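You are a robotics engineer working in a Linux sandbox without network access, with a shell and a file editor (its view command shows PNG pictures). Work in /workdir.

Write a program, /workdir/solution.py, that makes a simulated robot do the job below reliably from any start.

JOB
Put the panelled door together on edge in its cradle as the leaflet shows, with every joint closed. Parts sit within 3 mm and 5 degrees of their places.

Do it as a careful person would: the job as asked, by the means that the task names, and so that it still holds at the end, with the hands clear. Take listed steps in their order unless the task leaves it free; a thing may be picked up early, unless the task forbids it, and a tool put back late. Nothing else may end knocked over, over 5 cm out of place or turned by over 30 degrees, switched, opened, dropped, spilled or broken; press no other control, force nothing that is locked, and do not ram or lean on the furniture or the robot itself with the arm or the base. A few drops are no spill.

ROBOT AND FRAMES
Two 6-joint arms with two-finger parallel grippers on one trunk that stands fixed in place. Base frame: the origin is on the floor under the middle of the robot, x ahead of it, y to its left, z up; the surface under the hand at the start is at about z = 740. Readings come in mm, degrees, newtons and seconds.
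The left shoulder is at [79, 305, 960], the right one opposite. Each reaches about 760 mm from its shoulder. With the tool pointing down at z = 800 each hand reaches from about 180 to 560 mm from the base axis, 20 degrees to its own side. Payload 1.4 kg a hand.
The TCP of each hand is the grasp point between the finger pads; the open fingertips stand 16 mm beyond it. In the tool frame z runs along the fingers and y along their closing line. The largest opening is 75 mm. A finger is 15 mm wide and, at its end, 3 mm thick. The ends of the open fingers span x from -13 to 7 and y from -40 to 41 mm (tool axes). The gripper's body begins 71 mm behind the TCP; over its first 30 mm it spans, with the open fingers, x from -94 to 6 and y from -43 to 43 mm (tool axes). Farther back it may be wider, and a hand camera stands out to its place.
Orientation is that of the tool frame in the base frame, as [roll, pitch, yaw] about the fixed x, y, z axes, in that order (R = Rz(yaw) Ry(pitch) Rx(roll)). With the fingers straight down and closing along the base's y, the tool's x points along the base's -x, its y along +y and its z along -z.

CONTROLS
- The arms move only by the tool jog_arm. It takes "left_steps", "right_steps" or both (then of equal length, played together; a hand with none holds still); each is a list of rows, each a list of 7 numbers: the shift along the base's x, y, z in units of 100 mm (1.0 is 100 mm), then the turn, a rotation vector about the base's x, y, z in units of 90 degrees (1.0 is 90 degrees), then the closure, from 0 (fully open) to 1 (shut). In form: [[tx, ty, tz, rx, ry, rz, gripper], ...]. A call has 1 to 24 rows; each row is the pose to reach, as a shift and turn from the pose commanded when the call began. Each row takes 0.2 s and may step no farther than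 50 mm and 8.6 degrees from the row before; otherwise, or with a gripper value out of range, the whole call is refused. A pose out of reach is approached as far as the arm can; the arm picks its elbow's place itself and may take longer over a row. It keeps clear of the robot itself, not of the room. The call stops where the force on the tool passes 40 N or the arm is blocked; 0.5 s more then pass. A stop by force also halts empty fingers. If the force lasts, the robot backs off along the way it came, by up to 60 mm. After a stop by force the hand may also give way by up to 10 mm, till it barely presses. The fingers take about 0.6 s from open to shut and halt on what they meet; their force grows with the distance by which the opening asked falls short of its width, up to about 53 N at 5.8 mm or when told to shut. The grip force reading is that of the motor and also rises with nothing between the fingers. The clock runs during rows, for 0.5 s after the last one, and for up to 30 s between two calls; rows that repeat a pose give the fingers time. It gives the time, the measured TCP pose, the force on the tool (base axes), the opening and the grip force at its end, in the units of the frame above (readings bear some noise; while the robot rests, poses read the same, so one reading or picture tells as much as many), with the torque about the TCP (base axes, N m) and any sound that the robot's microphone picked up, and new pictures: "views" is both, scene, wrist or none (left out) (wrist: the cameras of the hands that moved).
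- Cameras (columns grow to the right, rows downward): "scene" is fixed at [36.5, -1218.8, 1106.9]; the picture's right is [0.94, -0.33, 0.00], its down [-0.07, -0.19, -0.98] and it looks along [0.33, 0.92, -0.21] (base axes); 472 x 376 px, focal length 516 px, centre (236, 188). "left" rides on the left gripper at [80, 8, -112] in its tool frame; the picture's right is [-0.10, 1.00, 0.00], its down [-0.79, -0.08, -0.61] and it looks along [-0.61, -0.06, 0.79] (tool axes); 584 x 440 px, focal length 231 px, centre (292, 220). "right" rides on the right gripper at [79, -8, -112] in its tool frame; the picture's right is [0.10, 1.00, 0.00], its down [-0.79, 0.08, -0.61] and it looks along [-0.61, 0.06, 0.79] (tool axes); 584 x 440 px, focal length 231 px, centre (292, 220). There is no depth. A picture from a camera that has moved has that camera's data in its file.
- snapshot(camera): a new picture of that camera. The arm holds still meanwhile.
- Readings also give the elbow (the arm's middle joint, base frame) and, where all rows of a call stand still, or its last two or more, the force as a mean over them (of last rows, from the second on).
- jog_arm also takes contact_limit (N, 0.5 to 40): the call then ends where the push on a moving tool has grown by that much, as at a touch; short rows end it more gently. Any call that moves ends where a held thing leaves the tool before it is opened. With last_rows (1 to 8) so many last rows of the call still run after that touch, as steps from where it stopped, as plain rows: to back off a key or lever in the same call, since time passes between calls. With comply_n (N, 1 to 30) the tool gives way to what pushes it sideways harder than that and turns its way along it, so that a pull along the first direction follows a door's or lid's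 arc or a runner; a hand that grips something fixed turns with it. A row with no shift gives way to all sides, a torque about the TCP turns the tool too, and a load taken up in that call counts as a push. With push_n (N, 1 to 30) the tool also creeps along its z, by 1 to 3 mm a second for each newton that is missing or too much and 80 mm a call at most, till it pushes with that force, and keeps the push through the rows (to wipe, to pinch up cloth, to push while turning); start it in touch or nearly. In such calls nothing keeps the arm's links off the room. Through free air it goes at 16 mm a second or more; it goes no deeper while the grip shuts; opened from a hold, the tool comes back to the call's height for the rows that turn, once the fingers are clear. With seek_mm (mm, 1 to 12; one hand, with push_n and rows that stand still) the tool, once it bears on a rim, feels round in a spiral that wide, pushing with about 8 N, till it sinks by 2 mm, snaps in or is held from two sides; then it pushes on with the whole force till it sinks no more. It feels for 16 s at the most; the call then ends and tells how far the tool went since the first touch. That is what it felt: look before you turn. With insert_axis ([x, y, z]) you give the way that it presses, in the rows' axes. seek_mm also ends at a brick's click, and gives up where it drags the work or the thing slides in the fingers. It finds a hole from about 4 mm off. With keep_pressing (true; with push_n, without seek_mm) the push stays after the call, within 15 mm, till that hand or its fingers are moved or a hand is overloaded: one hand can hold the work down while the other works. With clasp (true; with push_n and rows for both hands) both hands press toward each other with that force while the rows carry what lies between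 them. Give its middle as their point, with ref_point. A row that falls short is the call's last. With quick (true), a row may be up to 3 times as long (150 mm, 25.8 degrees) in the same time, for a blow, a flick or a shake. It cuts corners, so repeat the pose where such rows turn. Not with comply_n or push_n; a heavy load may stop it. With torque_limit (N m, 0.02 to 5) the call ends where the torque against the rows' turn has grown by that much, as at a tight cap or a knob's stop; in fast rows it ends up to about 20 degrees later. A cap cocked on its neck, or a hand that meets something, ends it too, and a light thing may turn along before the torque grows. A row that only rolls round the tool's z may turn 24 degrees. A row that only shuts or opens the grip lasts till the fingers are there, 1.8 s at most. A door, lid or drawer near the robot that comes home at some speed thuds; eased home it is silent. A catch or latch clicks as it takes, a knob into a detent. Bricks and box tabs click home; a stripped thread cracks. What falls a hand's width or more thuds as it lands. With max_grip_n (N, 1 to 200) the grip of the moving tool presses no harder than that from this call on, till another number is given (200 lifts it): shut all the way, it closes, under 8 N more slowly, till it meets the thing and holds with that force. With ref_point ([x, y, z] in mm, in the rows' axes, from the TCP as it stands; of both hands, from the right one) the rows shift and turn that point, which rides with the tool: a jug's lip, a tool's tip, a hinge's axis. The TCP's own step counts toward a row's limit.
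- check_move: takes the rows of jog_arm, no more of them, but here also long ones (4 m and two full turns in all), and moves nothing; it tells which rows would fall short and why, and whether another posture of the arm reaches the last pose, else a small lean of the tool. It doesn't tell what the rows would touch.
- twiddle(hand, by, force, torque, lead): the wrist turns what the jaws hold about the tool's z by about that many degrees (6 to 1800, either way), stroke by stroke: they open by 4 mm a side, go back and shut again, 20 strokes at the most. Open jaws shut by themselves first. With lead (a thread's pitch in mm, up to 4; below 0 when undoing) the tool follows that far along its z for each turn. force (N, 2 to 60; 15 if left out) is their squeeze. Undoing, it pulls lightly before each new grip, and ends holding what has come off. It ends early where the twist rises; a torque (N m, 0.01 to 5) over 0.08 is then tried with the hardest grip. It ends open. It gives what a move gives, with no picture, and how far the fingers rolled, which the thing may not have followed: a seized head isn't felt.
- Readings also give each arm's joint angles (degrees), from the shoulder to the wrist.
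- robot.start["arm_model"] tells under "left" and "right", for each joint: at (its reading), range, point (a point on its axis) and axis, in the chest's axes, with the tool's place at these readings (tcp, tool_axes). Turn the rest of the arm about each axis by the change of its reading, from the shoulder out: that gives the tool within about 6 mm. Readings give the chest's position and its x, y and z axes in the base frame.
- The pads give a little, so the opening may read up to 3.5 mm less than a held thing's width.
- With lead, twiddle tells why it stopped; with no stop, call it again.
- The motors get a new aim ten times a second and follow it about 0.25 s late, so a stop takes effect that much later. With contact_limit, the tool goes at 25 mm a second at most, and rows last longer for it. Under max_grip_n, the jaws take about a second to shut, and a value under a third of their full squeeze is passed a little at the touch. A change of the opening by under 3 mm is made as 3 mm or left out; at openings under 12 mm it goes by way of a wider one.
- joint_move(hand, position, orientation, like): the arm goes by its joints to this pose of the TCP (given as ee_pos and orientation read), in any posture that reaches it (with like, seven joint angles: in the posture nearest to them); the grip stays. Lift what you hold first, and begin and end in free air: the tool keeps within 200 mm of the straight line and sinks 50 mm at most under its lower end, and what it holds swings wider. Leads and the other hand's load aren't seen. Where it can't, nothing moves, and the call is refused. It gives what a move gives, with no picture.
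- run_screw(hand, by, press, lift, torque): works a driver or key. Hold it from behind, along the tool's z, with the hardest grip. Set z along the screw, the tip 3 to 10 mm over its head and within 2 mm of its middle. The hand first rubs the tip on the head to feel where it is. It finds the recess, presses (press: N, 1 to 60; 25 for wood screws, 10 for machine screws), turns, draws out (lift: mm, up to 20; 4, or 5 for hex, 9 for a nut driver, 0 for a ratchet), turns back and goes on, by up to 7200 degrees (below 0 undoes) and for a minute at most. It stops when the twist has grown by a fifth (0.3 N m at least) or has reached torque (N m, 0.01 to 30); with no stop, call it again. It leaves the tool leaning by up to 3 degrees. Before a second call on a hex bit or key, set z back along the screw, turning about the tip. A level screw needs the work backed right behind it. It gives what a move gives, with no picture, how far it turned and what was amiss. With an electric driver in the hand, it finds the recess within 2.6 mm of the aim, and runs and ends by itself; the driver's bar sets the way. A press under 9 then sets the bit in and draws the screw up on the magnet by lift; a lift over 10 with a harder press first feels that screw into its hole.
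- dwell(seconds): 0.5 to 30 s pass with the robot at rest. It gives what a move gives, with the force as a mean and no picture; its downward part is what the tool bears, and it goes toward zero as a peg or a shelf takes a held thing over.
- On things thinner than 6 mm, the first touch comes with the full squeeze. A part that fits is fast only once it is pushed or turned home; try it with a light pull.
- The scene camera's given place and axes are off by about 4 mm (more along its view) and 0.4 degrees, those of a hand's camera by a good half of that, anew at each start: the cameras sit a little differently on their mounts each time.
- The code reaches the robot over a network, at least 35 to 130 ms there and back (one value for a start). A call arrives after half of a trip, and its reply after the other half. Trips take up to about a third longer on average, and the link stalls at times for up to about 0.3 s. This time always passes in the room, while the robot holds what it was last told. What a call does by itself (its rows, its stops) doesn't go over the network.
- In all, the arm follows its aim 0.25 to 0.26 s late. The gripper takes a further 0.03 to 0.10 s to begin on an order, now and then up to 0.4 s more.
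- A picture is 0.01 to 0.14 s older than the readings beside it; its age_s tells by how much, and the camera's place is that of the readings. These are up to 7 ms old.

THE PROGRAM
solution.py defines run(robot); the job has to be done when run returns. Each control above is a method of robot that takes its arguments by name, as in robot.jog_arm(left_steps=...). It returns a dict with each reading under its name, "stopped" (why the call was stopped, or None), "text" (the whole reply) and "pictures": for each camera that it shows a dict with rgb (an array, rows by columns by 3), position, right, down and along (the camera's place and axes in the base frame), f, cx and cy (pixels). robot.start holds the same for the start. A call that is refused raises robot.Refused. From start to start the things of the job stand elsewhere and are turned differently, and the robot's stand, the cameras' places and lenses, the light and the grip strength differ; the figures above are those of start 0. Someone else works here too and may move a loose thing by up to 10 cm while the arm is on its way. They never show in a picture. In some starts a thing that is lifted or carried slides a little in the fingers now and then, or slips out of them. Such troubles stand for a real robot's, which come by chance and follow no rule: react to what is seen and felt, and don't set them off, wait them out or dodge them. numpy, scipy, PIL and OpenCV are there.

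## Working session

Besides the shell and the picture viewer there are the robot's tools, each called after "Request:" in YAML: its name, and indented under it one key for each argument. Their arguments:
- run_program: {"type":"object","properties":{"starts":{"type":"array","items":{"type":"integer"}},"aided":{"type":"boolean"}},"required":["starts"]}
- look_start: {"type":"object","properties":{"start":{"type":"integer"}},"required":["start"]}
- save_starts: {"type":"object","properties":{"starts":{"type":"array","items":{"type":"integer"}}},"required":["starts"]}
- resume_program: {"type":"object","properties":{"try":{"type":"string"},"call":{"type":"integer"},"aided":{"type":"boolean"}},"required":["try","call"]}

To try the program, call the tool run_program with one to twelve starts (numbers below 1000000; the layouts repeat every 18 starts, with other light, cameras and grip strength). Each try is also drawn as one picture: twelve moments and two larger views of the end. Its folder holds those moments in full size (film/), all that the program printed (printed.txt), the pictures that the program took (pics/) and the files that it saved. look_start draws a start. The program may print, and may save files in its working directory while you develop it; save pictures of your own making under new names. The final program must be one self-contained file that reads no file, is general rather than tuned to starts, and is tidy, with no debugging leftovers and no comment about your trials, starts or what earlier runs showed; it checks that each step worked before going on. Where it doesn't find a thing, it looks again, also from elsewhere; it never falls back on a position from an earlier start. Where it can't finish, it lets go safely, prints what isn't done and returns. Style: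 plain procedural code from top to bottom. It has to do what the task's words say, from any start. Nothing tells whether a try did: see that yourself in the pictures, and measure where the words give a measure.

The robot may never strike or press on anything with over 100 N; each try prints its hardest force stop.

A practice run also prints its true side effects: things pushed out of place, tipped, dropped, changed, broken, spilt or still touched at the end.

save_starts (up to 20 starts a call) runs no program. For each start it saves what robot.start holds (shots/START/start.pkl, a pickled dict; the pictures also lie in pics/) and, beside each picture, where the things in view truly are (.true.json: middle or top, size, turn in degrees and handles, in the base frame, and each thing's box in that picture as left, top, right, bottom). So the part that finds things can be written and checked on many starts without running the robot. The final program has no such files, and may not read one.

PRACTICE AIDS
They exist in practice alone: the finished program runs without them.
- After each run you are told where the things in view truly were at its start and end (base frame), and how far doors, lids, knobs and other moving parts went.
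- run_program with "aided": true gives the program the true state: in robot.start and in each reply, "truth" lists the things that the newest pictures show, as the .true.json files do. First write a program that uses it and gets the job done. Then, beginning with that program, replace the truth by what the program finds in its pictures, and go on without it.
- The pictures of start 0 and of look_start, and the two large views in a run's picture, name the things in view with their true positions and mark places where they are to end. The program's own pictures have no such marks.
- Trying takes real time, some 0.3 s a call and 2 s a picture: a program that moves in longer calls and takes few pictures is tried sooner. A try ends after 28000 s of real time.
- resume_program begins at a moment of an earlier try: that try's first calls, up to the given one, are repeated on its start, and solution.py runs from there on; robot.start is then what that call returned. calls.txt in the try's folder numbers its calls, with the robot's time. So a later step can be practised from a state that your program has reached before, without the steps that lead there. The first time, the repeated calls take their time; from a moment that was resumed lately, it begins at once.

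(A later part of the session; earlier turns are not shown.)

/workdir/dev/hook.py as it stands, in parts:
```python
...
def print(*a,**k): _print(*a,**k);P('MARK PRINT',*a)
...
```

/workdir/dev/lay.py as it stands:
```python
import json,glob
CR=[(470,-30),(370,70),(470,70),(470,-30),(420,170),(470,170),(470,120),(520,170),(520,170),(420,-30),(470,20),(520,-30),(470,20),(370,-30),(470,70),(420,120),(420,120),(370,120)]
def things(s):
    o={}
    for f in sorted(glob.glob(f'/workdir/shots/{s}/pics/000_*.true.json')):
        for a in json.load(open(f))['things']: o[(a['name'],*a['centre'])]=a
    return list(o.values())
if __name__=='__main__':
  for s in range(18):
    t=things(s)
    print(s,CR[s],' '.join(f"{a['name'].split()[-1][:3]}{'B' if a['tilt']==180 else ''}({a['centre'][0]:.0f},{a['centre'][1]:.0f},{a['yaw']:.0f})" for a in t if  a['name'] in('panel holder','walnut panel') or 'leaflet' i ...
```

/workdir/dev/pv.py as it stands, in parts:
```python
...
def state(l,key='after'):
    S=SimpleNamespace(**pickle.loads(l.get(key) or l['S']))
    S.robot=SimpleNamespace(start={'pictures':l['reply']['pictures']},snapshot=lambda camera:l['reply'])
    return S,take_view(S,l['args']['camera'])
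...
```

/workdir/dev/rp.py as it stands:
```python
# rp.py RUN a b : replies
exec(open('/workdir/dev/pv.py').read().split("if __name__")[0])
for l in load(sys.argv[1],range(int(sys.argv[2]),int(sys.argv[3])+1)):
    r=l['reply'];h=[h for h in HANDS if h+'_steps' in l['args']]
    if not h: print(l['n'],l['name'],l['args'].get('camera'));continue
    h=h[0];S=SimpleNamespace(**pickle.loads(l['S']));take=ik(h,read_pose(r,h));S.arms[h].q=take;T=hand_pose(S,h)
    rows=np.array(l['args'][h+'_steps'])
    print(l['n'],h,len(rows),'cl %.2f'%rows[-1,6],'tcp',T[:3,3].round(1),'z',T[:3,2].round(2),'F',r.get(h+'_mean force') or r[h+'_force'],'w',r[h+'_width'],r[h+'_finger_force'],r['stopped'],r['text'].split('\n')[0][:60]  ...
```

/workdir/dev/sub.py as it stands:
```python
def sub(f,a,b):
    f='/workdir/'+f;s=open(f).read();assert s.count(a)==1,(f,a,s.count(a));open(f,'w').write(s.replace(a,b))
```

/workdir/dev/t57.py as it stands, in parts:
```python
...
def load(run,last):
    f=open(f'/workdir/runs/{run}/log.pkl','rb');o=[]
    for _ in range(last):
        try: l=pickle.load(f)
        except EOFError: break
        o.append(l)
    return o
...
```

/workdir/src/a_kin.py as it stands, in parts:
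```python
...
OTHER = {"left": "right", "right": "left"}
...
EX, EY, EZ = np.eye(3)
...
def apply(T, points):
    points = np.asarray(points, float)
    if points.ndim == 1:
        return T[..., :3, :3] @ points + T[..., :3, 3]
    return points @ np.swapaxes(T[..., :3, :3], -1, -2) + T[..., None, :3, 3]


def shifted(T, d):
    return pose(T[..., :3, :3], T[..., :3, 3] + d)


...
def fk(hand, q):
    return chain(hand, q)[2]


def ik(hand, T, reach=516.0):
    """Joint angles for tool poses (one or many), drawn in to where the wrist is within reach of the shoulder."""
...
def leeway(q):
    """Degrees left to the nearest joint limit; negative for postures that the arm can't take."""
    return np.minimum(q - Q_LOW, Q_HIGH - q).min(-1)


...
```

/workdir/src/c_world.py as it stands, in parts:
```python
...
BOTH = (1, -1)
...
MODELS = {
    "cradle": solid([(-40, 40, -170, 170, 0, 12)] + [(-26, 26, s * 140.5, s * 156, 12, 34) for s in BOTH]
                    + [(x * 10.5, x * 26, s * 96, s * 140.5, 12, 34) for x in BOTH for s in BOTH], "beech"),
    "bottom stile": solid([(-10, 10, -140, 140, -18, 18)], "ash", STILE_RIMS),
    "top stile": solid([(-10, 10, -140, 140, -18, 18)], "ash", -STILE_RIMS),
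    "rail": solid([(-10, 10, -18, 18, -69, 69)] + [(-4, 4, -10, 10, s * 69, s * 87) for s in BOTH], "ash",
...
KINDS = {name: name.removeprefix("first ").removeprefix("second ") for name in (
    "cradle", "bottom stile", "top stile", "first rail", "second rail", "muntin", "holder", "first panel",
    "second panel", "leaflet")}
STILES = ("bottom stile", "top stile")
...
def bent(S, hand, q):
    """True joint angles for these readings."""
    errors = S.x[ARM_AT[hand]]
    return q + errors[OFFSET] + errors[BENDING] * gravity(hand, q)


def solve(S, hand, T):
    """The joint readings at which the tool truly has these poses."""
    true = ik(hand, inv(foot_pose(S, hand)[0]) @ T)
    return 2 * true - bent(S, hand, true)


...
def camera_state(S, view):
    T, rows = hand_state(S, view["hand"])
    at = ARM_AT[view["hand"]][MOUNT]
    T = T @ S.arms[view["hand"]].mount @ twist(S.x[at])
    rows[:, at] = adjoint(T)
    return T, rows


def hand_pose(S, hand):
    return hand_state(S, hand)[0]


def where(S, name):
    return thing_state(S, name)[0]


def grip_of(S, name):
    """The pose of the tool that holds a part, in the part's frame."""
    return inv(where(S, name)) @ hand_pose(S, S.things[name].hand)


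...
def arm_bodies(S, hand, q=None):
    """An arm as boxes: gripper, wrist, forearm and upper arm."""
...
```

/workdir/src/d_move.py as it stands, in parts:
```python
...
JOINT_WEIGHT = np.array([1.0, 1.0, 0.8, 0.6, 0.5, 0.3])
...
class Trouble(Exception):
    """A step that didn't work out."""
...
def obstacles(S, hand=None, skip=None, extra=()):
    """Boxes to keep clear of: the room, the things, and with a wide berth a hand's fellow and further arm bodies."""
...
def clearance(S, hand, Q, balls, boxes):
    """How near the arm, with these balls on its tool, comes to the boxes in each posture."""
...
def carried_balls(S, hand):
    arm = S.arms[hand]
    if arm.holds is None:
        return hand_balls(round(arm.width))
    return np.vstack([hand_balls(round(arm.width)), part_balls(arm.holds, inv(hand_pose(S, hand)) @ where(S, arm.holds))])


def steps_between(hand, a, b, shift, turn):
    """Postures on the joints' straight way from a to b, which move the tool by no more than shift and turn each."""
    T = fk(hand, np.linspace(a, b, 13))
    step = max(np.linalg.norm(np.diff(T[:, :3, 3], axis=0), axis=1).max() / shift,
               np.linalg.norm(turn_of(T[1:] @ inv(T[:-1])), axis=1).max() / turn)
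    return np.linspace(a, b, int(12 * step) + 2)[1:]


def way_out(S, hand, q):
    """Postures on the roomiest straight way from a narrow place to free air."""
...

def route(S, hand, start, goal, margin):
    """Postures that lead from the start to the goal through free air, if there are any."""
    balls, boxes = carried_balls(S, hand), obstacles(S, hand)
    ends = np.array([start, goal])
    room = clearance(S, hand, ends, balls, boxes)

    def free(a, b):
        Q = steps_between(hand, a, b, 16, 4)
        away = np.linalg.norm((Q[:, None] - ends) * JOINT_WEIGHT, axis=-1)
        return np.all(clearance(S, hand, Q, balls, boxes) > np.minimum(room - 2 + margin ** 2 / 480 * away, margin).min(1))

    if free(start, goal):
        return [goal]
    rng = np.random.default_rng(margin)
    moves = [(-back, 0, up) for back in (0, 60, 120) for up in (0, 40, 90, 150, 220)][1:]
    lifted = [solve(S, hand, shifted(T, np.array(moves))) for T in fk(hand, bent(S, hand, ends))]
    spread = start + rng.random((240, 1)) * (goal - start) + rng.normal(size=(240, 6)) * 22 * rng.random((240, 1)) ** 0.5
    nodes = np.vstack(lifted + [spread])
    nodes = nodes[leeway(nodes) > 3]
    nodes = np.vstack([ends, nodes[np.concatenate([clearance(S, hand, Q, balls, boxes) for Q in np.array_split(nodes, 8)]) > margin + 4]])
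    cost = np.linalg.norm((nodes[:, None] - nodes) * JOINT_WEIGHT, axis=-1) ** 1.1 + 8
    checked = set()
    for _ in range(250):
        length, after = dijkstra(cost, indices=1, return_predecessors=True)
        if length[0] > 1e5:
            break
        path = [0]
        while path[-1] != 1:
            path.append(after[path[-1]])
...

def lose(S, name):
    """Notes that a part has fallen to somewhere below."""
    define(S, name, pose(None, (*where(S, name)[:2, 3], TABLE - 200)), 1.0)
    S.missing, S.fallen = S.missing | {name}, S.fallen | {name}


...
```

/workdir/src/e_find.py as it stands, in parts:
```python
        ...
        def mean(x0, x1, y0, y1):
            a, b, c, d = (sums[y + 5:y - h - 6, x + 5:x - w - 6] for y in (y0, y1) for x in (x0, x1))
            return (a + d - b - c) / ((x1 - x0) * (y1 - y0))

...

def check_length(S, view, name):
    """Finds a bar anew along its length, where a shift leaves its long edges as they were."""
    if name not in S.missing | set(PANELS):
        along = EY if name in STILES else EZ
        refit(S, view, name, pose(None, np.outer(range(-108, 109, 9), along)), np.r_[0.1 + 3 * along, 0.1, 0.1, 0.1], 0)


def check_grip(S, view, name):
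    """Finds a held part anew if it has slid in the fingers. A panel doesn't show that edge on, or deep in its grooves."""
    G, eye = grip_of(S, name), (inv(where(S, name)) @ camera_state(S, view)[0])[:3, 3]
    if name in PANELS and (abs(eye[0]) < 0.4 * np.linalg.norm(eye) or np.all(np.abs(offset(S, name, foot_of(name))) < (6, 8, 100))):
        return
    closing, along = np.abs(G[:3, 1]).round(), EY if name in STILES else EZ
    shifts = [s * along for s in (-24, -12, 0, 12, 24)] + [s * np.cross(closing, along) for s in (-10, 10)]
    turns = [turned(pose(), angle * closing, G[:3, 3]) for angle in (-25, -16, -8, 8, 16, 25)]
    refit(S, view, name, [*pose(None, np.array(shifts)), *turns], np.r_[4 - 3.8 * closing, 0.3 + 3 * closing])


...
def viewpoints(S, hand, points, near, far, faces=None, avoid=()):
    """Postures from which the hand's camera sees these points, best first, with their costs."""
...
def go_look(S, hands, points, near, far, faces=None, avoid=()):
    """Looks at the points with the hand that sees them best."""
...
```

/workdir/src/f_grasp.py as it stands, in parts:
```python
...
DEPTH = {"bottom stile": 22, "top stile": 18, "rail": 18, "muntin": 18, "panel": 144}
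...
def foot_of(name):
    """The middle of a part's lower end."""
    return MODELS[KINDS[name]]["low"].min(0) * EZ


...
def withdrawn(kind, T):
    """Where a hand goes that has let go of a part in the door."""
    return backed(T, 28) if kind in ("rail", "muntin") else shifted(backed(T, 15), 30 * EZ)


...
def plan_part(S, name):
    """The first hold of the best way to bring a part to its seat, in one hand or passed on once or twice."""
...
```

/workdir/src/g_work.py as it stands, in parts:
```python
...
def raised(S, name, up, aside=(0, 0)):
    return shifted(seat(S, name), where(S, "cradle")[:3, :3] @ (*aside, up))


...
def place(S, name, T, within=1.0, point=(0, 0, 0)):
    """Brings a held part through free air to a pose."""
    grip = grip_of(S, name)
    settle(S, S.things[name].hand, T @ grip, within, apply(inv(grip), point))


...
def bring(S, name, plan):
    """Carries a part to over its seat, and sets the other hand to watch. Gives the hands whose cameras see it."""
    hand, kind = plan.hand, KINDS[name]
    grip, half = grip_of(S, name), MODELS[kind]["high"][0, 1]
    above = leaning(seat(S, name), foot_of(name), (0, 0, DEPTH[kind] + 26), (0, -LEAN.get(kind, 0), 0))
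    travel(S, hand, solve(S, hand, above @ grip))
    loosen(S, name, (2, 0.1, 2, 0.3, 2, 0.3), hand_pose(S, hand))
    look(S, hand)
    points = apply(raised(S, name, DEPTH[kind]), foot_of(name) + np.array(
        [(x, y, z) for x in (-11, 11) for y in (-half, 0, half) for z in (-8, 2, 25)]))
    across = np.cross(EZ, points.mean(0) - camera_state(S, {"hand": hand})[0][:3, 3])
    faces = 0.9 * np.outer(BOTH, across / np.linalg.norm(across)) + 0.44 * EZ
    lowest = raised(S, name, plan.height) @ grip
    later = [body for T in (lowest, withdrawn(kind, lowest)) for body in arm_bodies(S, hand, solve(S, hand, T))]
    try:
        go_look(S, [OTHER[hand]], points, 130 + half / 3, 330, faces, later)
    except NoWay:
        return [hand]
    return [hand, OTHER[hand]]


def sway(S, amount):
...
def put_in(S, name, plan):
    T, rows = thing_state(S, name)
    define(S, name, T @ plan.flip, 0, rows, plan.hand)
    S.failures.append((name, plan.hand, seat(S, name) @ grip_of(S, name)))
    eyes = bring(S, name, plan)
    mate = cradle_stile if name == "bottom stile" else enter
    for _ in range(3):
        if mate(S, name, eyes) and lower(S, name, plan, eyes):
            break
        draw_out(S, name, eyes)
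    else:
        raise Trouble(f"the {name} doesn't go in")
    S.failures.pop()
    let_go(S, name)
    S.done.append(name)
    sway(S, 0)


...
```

```bash
cd /workdir; python3 - <<'E'
exec(open('dev/sub.py').read())
sub('src/e_find.py','''    closing, along = np.abs(G[:3, 1]).round(), EY if name in STILES else EZ
    shifts = [s * along for s in (-24, -12, 0, 12, 24)] + [s * np.cross(closing, along) for s in (-10, 10)]
''','''    check_length(S, view, name)
    closing, along = np.abs(G[:3, 1]).round(), EY if name in STILES else EZ
    shifts = [s * along for s in (-24, -12, 0, 12, 24)] + [s * np.cross(closing, along) for s in (-10, 10)]
''')
E
cat > dev/t72.py <<'E'
# how many eyes in each put_in
import re,glob,sys
for run in sorted(glob.glob('/workdir/runs/04[03]*')):
    L=open(run+'/out.txt').read().split('\n');cur=None;out=[];eyes=set();n=0
    for l in L:
        m=re.match(r'\[\d+\] plan (.*?) [lr]+ c',l)
        if m: cur=m[1]
        m=re.match(r'\[\d+\] look (\w+)',l)
        if m and n: eyes.add(m[1])
        if re.match(r'\[\d+\] (poke|place)',l): n+=1
        if re.match(r'\[\d+\]    watch',l) and n==1: out.append(f"{cur[:3]}{cur[-3:]}:{len(eyes)}");n=2
        if 'checked' in l: n=0;eyes=set()
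    print(run[-12:],[o for o in out if o.endswith('1')])
E
python3 dev/t72.py; sed -n '/\[38[0-9]\]/,/\[39[0-9]\] TRACE/p' runs/043_start13/out.txt | cut -c1-160 | tail; ls runs/043_start13/state_3*
```

```text
040_start120 []
040_start121 ['botile:1']
040_start122 []
040_start123 []
040_start124 []
040_start125 ['firail:1']
040_start126 []
040_start127 []
040_start128 []
040_start129 []
040_start130 []
040_start131 []
s/043_start0 []
/043_start10 []
/043_start13 ['botile:1']
s/043_start2 []
s/043_start4 []
s/043_start7 []
[382] MARK sorted t=691.3 cpu=66 real=539 checks=267
[382] plan muntin rl c5.7 p0,25 dir-1/60 h0
[385] look right botile:109/0.72 cradle:105/0.81 secail:75/0.52 muntin:81/0.90 
[387] look right botile:99/0.70 cradle:119/0.78 secail:57/0.50 muntin:78/0.92 
[389] hold muntin right True F=-1 1 4 w=31.4
[391] look right botile:107/0.71 cradle:126/0.80 secail:62/0.53 muntin:35/0.69 
[391] MARK fetched muntin t=704.4 cpu=68 real=547 checks=271
[391] MARK PRINT Trying again: there is no free way for the right hand.
[391] TRACE travel:789 < hand_over:1925 < run:2305
runs/043_start13/state_306.pkl
runs/043_start13/state_328.pkl
runs/043_start13/state_332.pkl
runs/043_start13/state_341.pkl
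runs/043_start13/state_358.pkl
runs/043_start13/state_379.pkl
runs/043_start13/state_382.pkl
runs/043_start13/state_391.pkl
runs/043_start13/state_398.pkl
```

```bash
cd /workdir; cat > dev/t73.py <<'E'
exec(open('/workdir/dev/base.py').read())
def st(run,n): return SimpleNamespace(**pickle.load(open(f'/workdir/runs/{run}/state_{n}.pkl','rb')))
S=st('043_start13',391);name='muntin';S0=st('043_start13',382);plan=plan_part(S0,name)
hand='right';goal=solve(S,hand,plan.place@grip_of(S,name));balls,boxes=carried_balls(S,hand),obstacles(S,hand)
print('start',S.arms[hand].q.round(0),'goal',goal.round(0),plan.place[:3,3].round(0),clearance(S,hand,np.array([S.arms[hand].q,goal]),balls,boxes),'left',S.arms['left'].q.round(0),hand_pose(S,'left')[:3,3].round(0))
for m in (24,12): t=time.time();print(m,len(route(S,hand,S.arms[hand].q,goal,m)),time.time()-t)
out,back=way_out(S,hand,S.arms[hand].q),way_out(S,hand,goal)[::-1];print(len(out),len(back),clearance(S,hand,np.array([out[-1],back[0]]),balls,boxes),out[-1].round(0),back[0].round(0))
Q=steps_between(hand,out[-1],back[0],30,8);print(clearance(S,hand,Q,balls,boxes).round(0));print(fk(hand,Q)[:,:3,3].round(0)[::3])
print({n:where(S,n)[:3,3].round(0) for n in S.things},S.missing,S.fallen)
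E
python3 dev/t73.py;  grep -B8 -m1 'no free way' runs/042_start13/out.txt | cut -c1-150; grep -l 'no free way' runs/0[34]*/out.txt
```

```text
start [ -7.  15. 138.  36.  92.  -6.] goal [ 45.   2. 142. -38.  43. -18.] [263.  71. 999.] [18.39 52.48] left [-48.  -7. 101.  72.  89.   0.] [ 234.  489. 1020.]
24 0 1.5895049571990967
12 0 2.1721339225769043
5 1 [28.12 52.48] [-12.  15. 134.  42.  93. -11.] [ 45.   2. 142. -38.  43. -18.]
[ 26.  21.   0.  -2.   4.  -2.   7.  -7. -15. -17. -25. -25. -18. -12.  11.  34.  43.  45.  52.  52.]
[[ 249. -342.  805.]
 [ 300. -293.  799.]
 [ 340. -231.  807.]
 [ 362. -159.  829.]
 [ 360.  -83.  862.]
 [ 335.  -13.  903.]
 [ 286.   45.  948.]]
{'bottom stile': array([368., -32., 770.]), 'leaflet': array([572.,  32., 740.]), 'holder': array([ 445., -315.,  740.]), 'first panel': array([ 419., -321.,  823.]), 'second panel': array([ 470., -310.,  823.]), 'cradle': array([368., -32., 740.]), 'top stile': array([358., 338., 758.]), 'first rail': array([371.,  91., 857.]), 'second rail': array([ 366., -154.,  857.]), 'muntin': array([ 267., -331.,  783.])} set() set()
[228] plan first panel rl c4.3 p-0,52 dir-91/45 h0
[231] look right holder:44/0.97 firnel:72/0.37 secnel:74/0.57 cradle:22/0.92 
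[233] look right holder:43/0.98 firnel:78/0.40 secnel:81/0.42 cradle:25/0.91 
[237] hold first panel right True F=-6 1 0 w=10.6
[243] look left botile:12/0.24 holder:77/0.53 firnel:63/0.66 secnel:38/0.47 cradle:43/0.70 secail:269/0.54 
[245] MARK freed True [ 439.33 -320.61  739.92] [-24.74  -0.76 114.45]
[246] look right holder:43/1.01 firnel:30/0.36 secnel:73/0.29 cradle:34/0.91 
[246] MARK fetched first panel t=495.1 cpu=34 real=299 checks=154
[246] MARK PRINT Trying again: there is no free way for the right hand.
runs/032_start47/out.txt
runs/039_start4/out.txt
runs/042_start13/out.txt
runs/043_start13/out.txt
```

```bash
cd /workdir; cat >> dev/t73.py <<'E'
start=S.arms[hand].q;rng=np.random.default_rng(0)
Q=start+rng.random((400,1))*(goal-start);T=shifted(fk(hand,Q),rng.uniform((-120,-100,0),(120,100,260),(400,3)));N=ik(hand,T);ok=leeway(N)>3
print(ok.sum(),(clearance(S,hand,N[ok],balls,boxes)>28).sum())
for up in (0,40,90,150,220):
    for back in (0,60,-60):
        q=solve(S,hand,shifted(hand_pose(S,hand),np.array((-back,0,up))));print(back,up,q.round(0),clearance(S,hand,q,balls,boxes))
E
python3 dev/t73.py | tail -16
```

```text
381 230
0 0 [ -7.  15. 138.  36.  92.  -6.] [18.]
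60 0 [-10.   5. 152.  33.  92.  -9.] [-34.81]
-60 0 [ -6.  25. 123.  41.  91.  -5.] [-10.25]
0 40 [ -7.   8. 135.  46.  92.  -6.] [20.94]
60 40 [-10.  -4. 148.  46.  92.  -9.] [-34.81]
-60 40 [ -5.  19. 120.  50.  91.  -5.] [3.95]
0 90 [ -7.   1. 129.  59.  92.  -6.] [19.01]
60 90 [-10. -12. 141.  61.  92.  -9.] [-18.73]
-60 90 [ -5.  14. 115.  61.  91.  -5.] [3.96]
0 150 [ -7.  -3. 119.  74.  92.  -6.] [28.25]
60 150 [ -9. -17. 130.  76.  92.  -9.] [2.84]
-60 150 [ -5.  10. 105.  75.  91.  -5.] [31.15]
0 220 [ -7.  -4. 104.  90.  92.  -6.] [34.88]
60 220 [ -9. -17. 114.  92.  92.  -9.] [15.21]
-60 220 [-5.  9. 90. 90. 91. -5.] [48.32]
```

```bash
cd /workdir; python3 - <<'E'
exec(open('dev/sub.py').read())
sub('src/d_move.py','''    rng = np.random.default_rng(margin)
    moves = [(-back, 0, up) for back in (0, 60, 120) for up in (0, 40, 90, 150, 220)][1:]
    lifted = [solve(S, hand, shifted(T, np.array(moves))) for T in fk(hand, bent(S, hand, ends))]
    spread = start + rng.random((240, 1)) * (goal - start) + rng.normal(size=(240, 6)) * 22 * rng.random((240, 1)) ** 0.5
    nodes = np.vstack(lifted + [spread])
    nodes = nodes[leeway(nodes) > 3]
    nodes = np.vstack([ends, nodes[np.concatenate([clearance(S, hand, Q, balls, boxes) for Q in np.array_split(nodes, 8)]) > margin + 4]])
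''','''    rng = np.random.default_rng(margin + len(S.failures))
    moves = [(-back, 0, up) for back in (0, 60, 120) for up in (0, 40, 90, 150, 220)][1:]
    lifted = [solve(S, hand, shifted(T, np.array(moves))) for T in fk(hand, bent(S, hand, ends))]
    straight = start + rng.random((240, 1)) * (goal - start)
    spread = straight + rng.normal(size=(240, 6)) * 22 * rng.random((240, 1)) ** 0.5
    above = ik(hand, shifted(fk(hand, straight[:80]), rng.uniform((-80, -60, 0), (80, 60, 260), (80, 3))))
    nodes = np.vstack(lifted + [spread, above])
    nodes = nodes[leeway(nodes) > 3]
    rooms = np.concatenate([clearance(S, hand, Q, balls, boxes) for Q in np.array_split(nodes, 8)])
    nodes = np.vstack([ends, nodes[rooms > margin + 4]])
''')
E
cat > dev/t73.py <<'E'
exec(open('/workdir/dev/base.py').read())
def st(run,n): return SimpleNamespace(**pickle.load(open(f'/workdir/runs/{run}/state_{n}.pkl','rb')))
for run,a,b,name in (('043_start13',382,391,'muntin'),('042_start13',228,246,'first panel')):
    S=st(run,b);plan=plan_part(st(run,a),name)
    hand='right';goal=solve(S,hand,plan.place@grip_of(S,name));balls,boxes=carried_balls(S,hand),obstacles(S,hand)
    print('start',S.arms[hand].q.round(0),'goal',goal.round(0),plan.place[:3,3].round(0),clearance(S,hand,np.array([S.arms[hand].q,goal]),balls,boxes))
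    out,back=way_out(S,hand,S.arms[hand].q),way_out(S,hand,goal)[::-1];print(len(out),len(back),clearance(S,hand,np.array([out[-1],back[0]]),balls,boxes),out[-1].round(0),back[0].round(0))
    for k in range(3):
        S.failures=S.failures+[('x','x',0)];t=time.time()
        print([len(route(S,hand,p,q,m)) for p,q in ((S.arms[hand].q,goal),(out[-1],back[0])) for m in (24,17,12)],time.time()-t)
    for up in (0,20,40,90,150,220):
        q=solve(S,hand,shifted(hand_pose(S,hand),up*EZ));print(up,q.round(0),clearance(S,hand,q,balls,boxes),end=' ')
    print()
E
python3 dev/t73.py
```

```text
start [ -7.  15. 138.  36.  92.  -6.] goal [ 45.   2. 142. -38.  43. -18.] [263.  71. 999.] [18.39 52.48]
5 1 [28.12 52.48] [-12.  15. 134.  42.  93. -11.] [ 45.   2. 142. -38.  43. -18.]
[3, 0, 3, 0, 0, 0] 11.754908800125122
[3, 0, 0, 3, 0, 0] 10.74141263961792
[0, 0, 0, 0, 0, 0] 14.88784384727478
0 [ -7.  15. 138.  36.  92.  -6.] [18.] 20 [ -7.  12. 137.  41.  92.  -6.] [20.9] 40 [ -7.   8. 135.  46.  92.  -6.] [20.94] 90 [ -7.   1. 129.  59.  92.  -6.] [19.01] 150 [ -7.  -3. 119.  74.  92.  -6.] [28.25] 220 [ -7.  -4. 104.  90.  92.  -6.] [34.88] 
start [-13.  31.  87.  66.  82.  64.] goal [ 34.  21. 116. -31.  40. -70.] [432. 109. 984.] [14.93 42.79]
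4 1 [28.84 42.79] [-14.  32.  83.  71.  82.  63.] [ 34.  21. 116. -31.  40. -70.]
[0, 0, 0, 0, 0, 0] 20.239760637283325
[0, 0, 0, 0, 0, 0] 19.2351131439209
[0, 0, 0, 0, 0, 0] 20.430678606033325
0 [-13.  31.  87.  66.  82.  64.] [14.67] 20 [-13.  30.  84.  71.  82.  64.] [34.12] 40 [-13.  30.  80.  75.  82.  64.] [40.51] 90 [-13.  29.  69.  86.  82.  64.] [40.54] 150 [-13.  34.  48. 103.  82.  64.] [39.49] 220 [-13.  43.  17. 124.  82.  64.] [38.75] 
```

```bash
cd /workdir; python3 - <<'E'
s=open('src/d_move.py').read()
a=s.index('def route(');b=s.index('def lose(')
new='''def passing(nodes):
    """For each pair of nodes, how near the straight line between them comes to the origin."""
    inner = nodes @ nodes.T
    own = np.diag(inner)[:, None]
    square = own + own.T - 2 * inner + 1e-6
    s = np.clip((own - inner) / square, 0, 1)
    return np.sqrt(np.abs(own - 2 * s * (own - inner) + s * s * square))


def route(S, hand, start, goal, margin):
    """Postures that lead from the start to the goal through free air, if there are any."""
    balls, boxes = carried_balls(S, hand), obstacles(S, hand)
    ends = np.array([start, goal])
    room = clearance(S, hand, ends, balls, boxes)

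    def snag(a, b):
        Q = steps_between(hand, a, b, 16, 4)
        away = np.linalg.norm((Q[:, None] - ends) * JOINT_WEIGHT, axis=-1)
        spare = clearance(S, hand, Q, balls, boxes) - np.minimum(room - 2 + margin ** 2 / 480 * away, margin).min(1)
        return Q[spare.argmin()] if spare.min() <= 0 else None

    if snag(start, goal) is None:
        return [goal]
    rng = np.random.default_rng(margin + len(S.failures))
    moves = [(-back, 0, up) for back in (0, 60, 120) for up in (0, 40, 90, 150, 220)][1:]
    lifted = [solve(S, hand, shifted(T, np.array(moves))) for T in fk(hand, bent(S, hand, ends))]
    straight = start + rng.random((240, 1)) * (goal - start)
    spread = straight + rng.normal(size=(240, 6)) * 22 * rng.random((240, 1)) ** 0.5
    above = ik(hand, shifted(fk(hand, straight[:80]), rng.uniform((-80, -60, 0), (80, 60, 260), (80, 3))))
    nodes = np.vstack(lifted + [spread, above])
    nodes = nodes[leeway(nodes) > 3]
    rooms = np.concatenate([clearance(S, hand, Q, balls, boxes) for Q in np.array_split(nodes, 8)])
    nodes = np.vstack([ends, nodes[rooms > margin + 4]])
    cost = np.linalg.norm((nodes[:, None] - nodes) * JOINT_WEIGHT, axis=-1) ** 1.1 + 8
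    snag_between = cache(lambda a, b: snag(nodes[a], nodes[b]))
    for _ in range(250):
        length, after = dijkstra(cost, indices=1, return_predecessors=True)
        if length[0] > 1e5:
            break
        path = [0]
        while path[-1] != 1:
            path.append(after[path[-1]])
        blocked = next((leg for leg in zip(path, path[1:]) if snag_between(*leg) is not None), None)
        if blocked is None:
            return list(nodes[path[1:]])
        near = passing((nodes - snag_between(*blocked)) * JOINT_WEIGHT)
        cost += PEN * np.exp(-(near / RAD) ** 2)
        cost[blocked] = cost[blocked[::-1]] = 1e6
    return []


'''
open('src/d_move.py','w').write(s[:a]+new+s[b:])
s=open('dev/t73.py').read().replace("    for k in range(3):","    for PEN,RAD in ((30,8),(30,8),(60,12),(60,12),(100,6),(100,6)):").replace("print([len","print(PEN,RAD,[len").split("    for up in")[0]
open('dev/t73.py','w').write(s)
E
OMP_NUM_THREADS=1 OPENBLAS_NUM_THREADS=1 python3 dev/t73.py
```

```text
start [ -7.  15. 138.  36.  92.  -6.] goal [ 45.   2. 142. -38.  43. -18.] [263.  71. 999.] [18.39 52.48]
5 1 [28.12 52.48] [-12.  15. 134.  42.  93. -11.] [ 45.   2. 142. -38.  43. -18.]
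30 8 [3, 3, 3, 4, 4, 3] 2.77841854095459
30 8 [3, 4, 3, 4, 4, 3] 2.593620777130127
60 12 [4, 3, 3, 4, 3, 3] 1.624208688735962
60 12 [4, 4, 4, 4, 3, 4] 1.9233617782592773
100 6 [3, 4, 3, 3, 4, 3] 2.7726376056671143
100 6 [4, 3, 3, 3, 3, 4] 2.2893927097320557
start [-13.  31.  87.  66.  82.  64.] goal [ 34.  21. 116. -31.  40. -70.] [432. 109. 984.] [14.93 42.79]
4 1 [28.84 42.79] [-14.  32.  83.  71.  82.  63.] [ 34.  21. 116. -31.  40. -70.]
30 8 [3, 3, 3, 3, 3, 3] 2.5576651096343994
30 8 [3, 4, 3, 3, 3, 3] 2.4468791484832764
60 12 [3, 3, 3, 3, 3, 3] 1.839904546737671
60 12 [3, 3, 3, 3, 3, 3] 1.7927110195159912
100 6 [3, 3, 4, 3, 3, 3] 2.160507917404175
100 6 [3, 3, 3, 3, 3, 3] 2.248776912689209
```

```bash
cd /workdir; python3 - <<'E'
exec(open('dev/sub.py').read())
sub('src/d_move.py','''        near = passing((nodes - snag_between(*blocked)) * JOINT_WEIGHT)
        cost += PEN * np.exp(-(near / RAD) ** 2)
''','''        cost += 60 * np.exp(-(passing((nodes - snag_between(*blocked)) * JOINT_WEIGHT) / 12) ** 2)
''')
sub('src/d_move.py','for _ in range(250):','for _ in range(150):')
E
cat > dev/t74.py <<'E'
exec(open('/workdir/dev/pv.py').read().split("if __name__")[0])
for run,n,name,k in (('043_start13',42,'bottom stile',28),):
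    S,v=state(load(run,[n])[0]);plan=plan_part(SimpleNamespace(**pickle.load(open(f'/workdir/runs/{run}/state_{k}.pkl','rb'))),name)
    hand, kind = plan.hand, KINDS[name]
    grip, half = grip_of(S, name), MODELS[kind]["high"][0, 1]
    points = apply(raised(S, name, DEPTH[kind]), foot_of(name) + np.array([(x, y, z) for x in (-11, 11) for y in (-half, 0, half) for z in (-8, 2, 25)]))
    across = np.cross(EZ, points.mean(0) - camera_state(S, {"hand": hand})[0][:3, 3])
    faces = 0.9 * np.outer(BOTH, across / np.linalg.norm(across)) + 0.44 * EZ
    lowest = raised(S, name, plan.height) @ grip
    later = [body for T in (lowest, withdrawn(kind, lowest)) for body in arm_bodies(S, hand, solve(S, hand, T))]
    for near,far in ((177,330),(177,330),(177,330),(330,480)):
        o=viewpoints(S,OTHER[hand],points,near,far,faces,later);print(near,far,len(o),[(round(c,1),bool(route(S,h,S.arms[h].q,q,24))) for c,h,q in o[:4]])
E
python3 dev/t74.py
```

```text
177 330 0 []
177 330 0 []
177 330 0 []
330 480 50 [(np.float64(11.7), True), (np.float64(12.2), False), (np.float64(12.5), True), (np.float64(12.5), True)]
```

```bash
cd /workdir; python3 - <<'E'
exec(open('dev/sub.py').read())
sub('src/g_work.py','''    try:
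        go_look(S, [OTHER[hand]], points, 130 + half / 3, 330, faces, later)
    except NoWay:
        return [hand]
    return [hand, OTHER[hand]]
''','''    for near, far in ((130 + half / 3, 330), (330, 480)):
        with suppress(NoWay):
            check_length(S, go_look(S, [OTHER[hand]], points, near, far, faces, later), name)
            return [hand, OTHER[hand]]
    return [hand]
''')
sub('src/g_work.py','''    eyes = bring(S, name, plan)
''','''    eyes = bring(S, name, plan)
    if np.linalg.norm((plan.flip @ grip_of(S, name) - plan.grasp)[:3, 3]) > 30:
        raise Trouble(f"the {name} doesn't sit in the hand as planned")
''')
E
awk -F'[][]' '$2>=670 && $2<=760' runs/043_start13/out.txt | grep -v best | cut -c1-150 | head -60; python3 dev/rp.py 043_start13 672 690 | cut -c1-170; python3 dev/rp.py 043_start13 744 754 | cut -c1-170
```

```text
[670] look right holder:25/1.06 cradle:240/0.65 topile:31/0.77 firail:146/0.57 LOST bottom stile,second rail,muntin,second panel
[670] MARK tracked first panel True [ 461. -149.  744.] [ 1.   -0.03  0.  ] truth off 8.0 tilt 90
[670] MARK sorted t=1404.0 cpu=212 real=1068 checks=449
[670] plan first panel ----NONE----
[673] look right holder:42/1.08 firnel:132/0.59 secnel:38/0.51 cradle:191/0.84 topile:49/0.95 LOST bottom stile,first rail,muntin
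[677] look left holder:43/0.39 firnel:66/0.70 secnel:33/0.28 cradle:86/0.59 LOST bottom stile,second rail,muntin
[681] look left holder:44/0.53 firnel:68/0.72 secnel:36/0.31 cradle:95/0.61 LOST bottom stile,second rail,muntin
[683] bear left [ -0.  -0. -10.] F=-7 6 12 w=0.0
[684] look right holder:41/1.09 firnel:132/0.68 secnel:34/0.54 cradle:177/0.84 topile:7/0.81 LOST bottom stile,first rail,muntin
[685] bear left [0. 0. 2.] F=-8 4 2 w=0.0
[689] MARK scooped first panel True None [ 459. -150.  540.]
[691] look right holder:122/0.78 secnel:119/0.54 cradle:143/0.74 LOST bottom stile,second rail,muntin
[693] look right holder:40/0.67 cradle:135/0.57 LOST bottom stile,second rail
[695] look right holder:34/0.93 cradle:227/0.68 topile:17/0.88 firail:151/0.56 LOST bottom stile,second panel,second rail,muntin
[697] look right cradle:211/0.50 topile:51/0.87 firail:200/0.47 LOST bottom stile,second rail,muntin
[699] look right holder:86/0.72 cradle:128/0.59 LOST bottom stile,second panel,second rail
[702] look right holder:14/0.96 secnel:76/0.54 cradle:147/0.67 topile:33/0.94 muntin:7/0.11 LOST bottom stile,second rail
[702] MARK tracked first panel True [ 460. -151.  744.] [1.   0.01 0.01] truth off 8.3 tilt 90
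[702] MARK sorted t=1485.3 cpu=231 real=1117 checks=468
[702] plan first panel ----NONE----
[705] look right holder:42/1.06 firnel:126/0.57 secnel:17/0.52 cradle:149/0.74 topile:53/0.90 muntin:75/0.31 LOST bottom stile,first rail,second rail
[709] look left holder:68/0.77 firnel:111/0.37 secnel:54/0.45 cradle:93/0.80 LOST bottom stile,second rail,muntin
[712] look left holder:72/0.82 firnel:114/0.35 cradle:107/0.80 LOST bottom stile,second rail,muntin,second panel
[714] bear left [ -0.  -0. -10.] F=-4 4 11 w=0.0
[715] look right holder:44/1.08 firnel:126/0.61 secnel:16/0.51 cradle:151/0.75 topile:2/0.95 firail:6/0.10 LOST bottom stile,second rail,muntin
[716] bear left [0. 0. 2.] F=-6 3 1 w=0.0
[720] MARK scooped first panel True None [ 459. -152.  540.]
[722] look right holder:45/0.81 cradle:157/0.79 topile:46/0.89 firail:41/0.58 muntin:102/0.48 LOST bottom stile,second panel,second rail
[724] look right holder:41/0.76 secnel:9/0.47 cradle:119/0.65 secail:176/0.43 LOST bottom stile,muntin
[726] look right holder:17/1.05 cradle:256/0.59 topile:30/0.86 firail:144/0.39 LOST bottom stile,second rail,muntin
[728] look right cradle:206/0.63 topile:1/0.07 firail:1/0.00 LOST bottom stile,second rail,muntin
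[731] look right holder:57/0.68 secnel:7/0.46 cradle:132/0.56 LOST bottom stile,second rail
[734] look right holder:20/0.91 cradle:130/0.61 topile:22/0.89 LOST bottom stile,second panel,second rail,muntin
[734] MARK tracked first panel True [ 460. -154.  744.] [ 1.    0.04 -0.  ] truth off 8.4 tilt 90
[734] MARK sorted t=1572.5 cpu=252 real=1166 checks=487
[734] plan first panel ----NONE----
[737] look right holder:45/1.07 firnel:126/0.56 secnel:28/0.52 cradle:160/0.76 topile:47/0.93 firail:19/0.47 LOST bottom stile,second rail,muntin
[741] look left holder:15/0.58 firnel:125/0.67 cradle:236/0.76 LOST bottom stile,muntin
[745] look left holder:10/0.68 firnel:133/0.67 cradle:220/0.79 LOST bottom stile,muntin
[748] bear left [ -0.  -0. -10.] F=-5 4 12 w=0.0
[749] look right holder:44/1.05 firnel:132/0.50 secnel:14/0.59 cradle:158/0.72 topile:20/0.91 firail:19/0.48 muntin:69/0.28 LOST bottom stile,second r
[754] MARK PRINT Trying again: something is in the way of the right hand.
[754] TRACE settle:822 < scoop:1826 < fetch:1906 < run:2303
[758] look left holder:9/0.61 cradle:282/0.47 secail:5/0.00 LOST bottom stile,first panel,muntin
672 right 15 cl 0.27 tcp [ 484.1 -219.5  814.5] z [-0.03  0.52 -0.85] F [-2.91, 0.63, 1.06] w 55.0 0.1 None 
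673 snapshot right
674 left 3 cl 1.00 tcp [ 229.1  488.6 1023.2] z [ 0.17  0.2  -0.97] F [1.12, 0.95, 0.43] w 0.0 36.3 None 
675 left 14 cl 1.00 tcp [508.4 262.2 911. ] z [ 0.28 -0.55 -0.79] F [-5.9, -0.9, -1.0] w 0.0 36.6 None 
676 left 14 cl 1.00 tcp [464.9 -33.7 781. ] z [-0.22 -0.84 -0.5 ] F [-7.52, 1.8, 1.72] w 0.0 36.7 None 
677 snapshot left
678 left 5 cl 1.00 tcp [469.9 -46.9 781.3] z [-0.17 -0.81 -0.56] F [-5.58, 2.61, 2.37] w 0.0 36.6 None 
679 left 4 cl 1.00 tcp [469.2 -46.1 779.3] z [-0.17 -0.81 -0.56] F [0.03, 1.09, 2.15] w 0.0 36.8 None 
680 left 3 cl 1.00 tcp [467.8 -45.7 777.2] z [-0.17 -0.81 -0.56] F [0.89, 0.49, 2.39] w 0.0 36.9 None 
681 snapshot left
682 left 6 cl 1.00 tcp [463.2 -63.  763.1] z [-0.18 -0.81 -0.56] F [-8.61, 3.71, 2.72] w 0.0 37.2 None 
683 left 5 cl 1.00 tcp [463.3 -59.4 749.9] z [-0.17 -0.78 -0.6 ] F [-7.47, 6.04, 12.28] w 0.0 36.6 None 
684 snapshot right
685 left 2 cl 1.00 tcp [463.1 -63.  758.5] z [-0.18 -0.8  -0.58] F [-7.7, 3.8, 2.0] w 0.0 37.1 None 
686 left 9 cl 1.00 tcp [466.  -18.8 770.2] z [-0.2  -0.77 -0.6 ] F [6.98, -2.6, -2.95] w 0.0 36.8 None 
687 left 3 cl 0.40 tcp [464.8 -20.5 771.8] z [-0.2  -0.78 -0.6 ] F [8.36, -2.76, -2.62] w 44.8 0.0 None 
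688 left 14 cl 0.40 tcp [463.2 361.1 954.2] z [ 0.33 -0.23 -0.91] F [4.9, 2.7, 1.8] w 44.8 0.1 None 
689 left 14 cl 0.40 tcp [ 222.1  491.7 1026.9] z [ 0.14  0.26 -0.95] F [2.63, 2.1, 1.98] w 44.8 0.0 None 
690 right 8 cl 0.27 tcp [ 424.3 -194.7  888.1] z [ 0.02 -0.05 -1.  ] F [5.68, 1.47, 0.55] w 55.0 0.0 None 
744 left 3 cl 1.00 tcp [457.1 -64.3 788.8] z [-0.   -0.59 -0.81] F [-5.06, 2.35, 1.52] w 0.0 40.7 None 
745 snapshot left
746 left 6 cl 1.00 tcp [455.1 -79.7 770.8] z [-0.01 -0.59 -0.81] F [-6.71, 3.75, 2.52] w 0.0 40.5 None 
747 left 3 cl 1.00 tcp [454.1 -78.8 768.6] z [-0.   -0.59 -0.81] F [1.18, 0.27, 1.75] w 0.0 40.1 None 
748 left 5 cl 1.00 tcp [455.4 -75.3 759.6] z [ 0.   -0.55 -0.83] F [-5.28, 4.37, 11.63] w 0.0 39.5 None 
749 snapshot right
750 right 7 cl 0.27 tcp [ 477.5 -223.   797.2] z [-0.01  0.51 -0.86] F [7.73, -2.08, 10.39] w 55.0 0.0 None 
751 right 6 cl 0.27 tcp [ 475.5 -223.5  795.9] z [-0.01  0.51 -0.86] F [3.72, -1.39, 12.69] w 55.0 0.0 None 
752 right 6 cl 0.27 tcp [ 475.9 -223.6  795.6] z [-0.01  0.51 -0.86] F [5.61, -1.5, 14.85] w 55.0 0.1 None 
753 right 6 cl 0.27 tcp [ 475.2 -223.5  795.4] z [-0.01  0.51 -0.86] F [6.5, -2.29, 17.51] w 55.0 0.1 None 
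754 right 6 cl 0.27 tcp [ 474.7 -223.5  794.7] z [-0.01  0.51 -0.86] F [3.97, -1.25, 18.26] w 55.0 0.1 None 
```

```bash
cd /workdir; grep -n -m6 'LOST.*bottom stile.*\|LOST.*second rail' <(awk -F'[][]' '$2>=200' runs/043_start13/out.txt) | cut -c1-200; python3 dev/pv.py 043_start13 $(awk -F'[][]' '/look/ && (($2>=460 && $2<=468) || ($2>=520 && $2<=526)|| ($2>=586 && $2<=596) || $2==749){printf "%s,",$2}' runs/043_start13/out.txt | sed 's/,$//') 3 0.9
```

```text
181:[475] look right holder:27/1.05 secnel:31/0.30 cradle:139/0.54 secail:43/0.67 LOST bottom stile
184:[479] look right cradle:146/0.73 topile:25/0.84 firail:1/0.56 secail:105/0.62 muntin:8/0.56 LOST bottom stile,second panel
203:[506] look right botile:99/0.44 holder:44/0.80 secnel:118/0.43 muntin:13/0.27 LOST cradle,second rail
216:[537] look right holder:22/0.56 cradle:109/0.55 topile:76/0.84 LOST bottom stile,first rail,muntin
217:[539] look right holder:19/0.63 LOST bottom stile,cradle,second rail,muntin
218:[541] look right holder:12/0.88 topile:67/0.89 firail:76/0.55 LOST bottom stile,cradle,second rail,muntin
```

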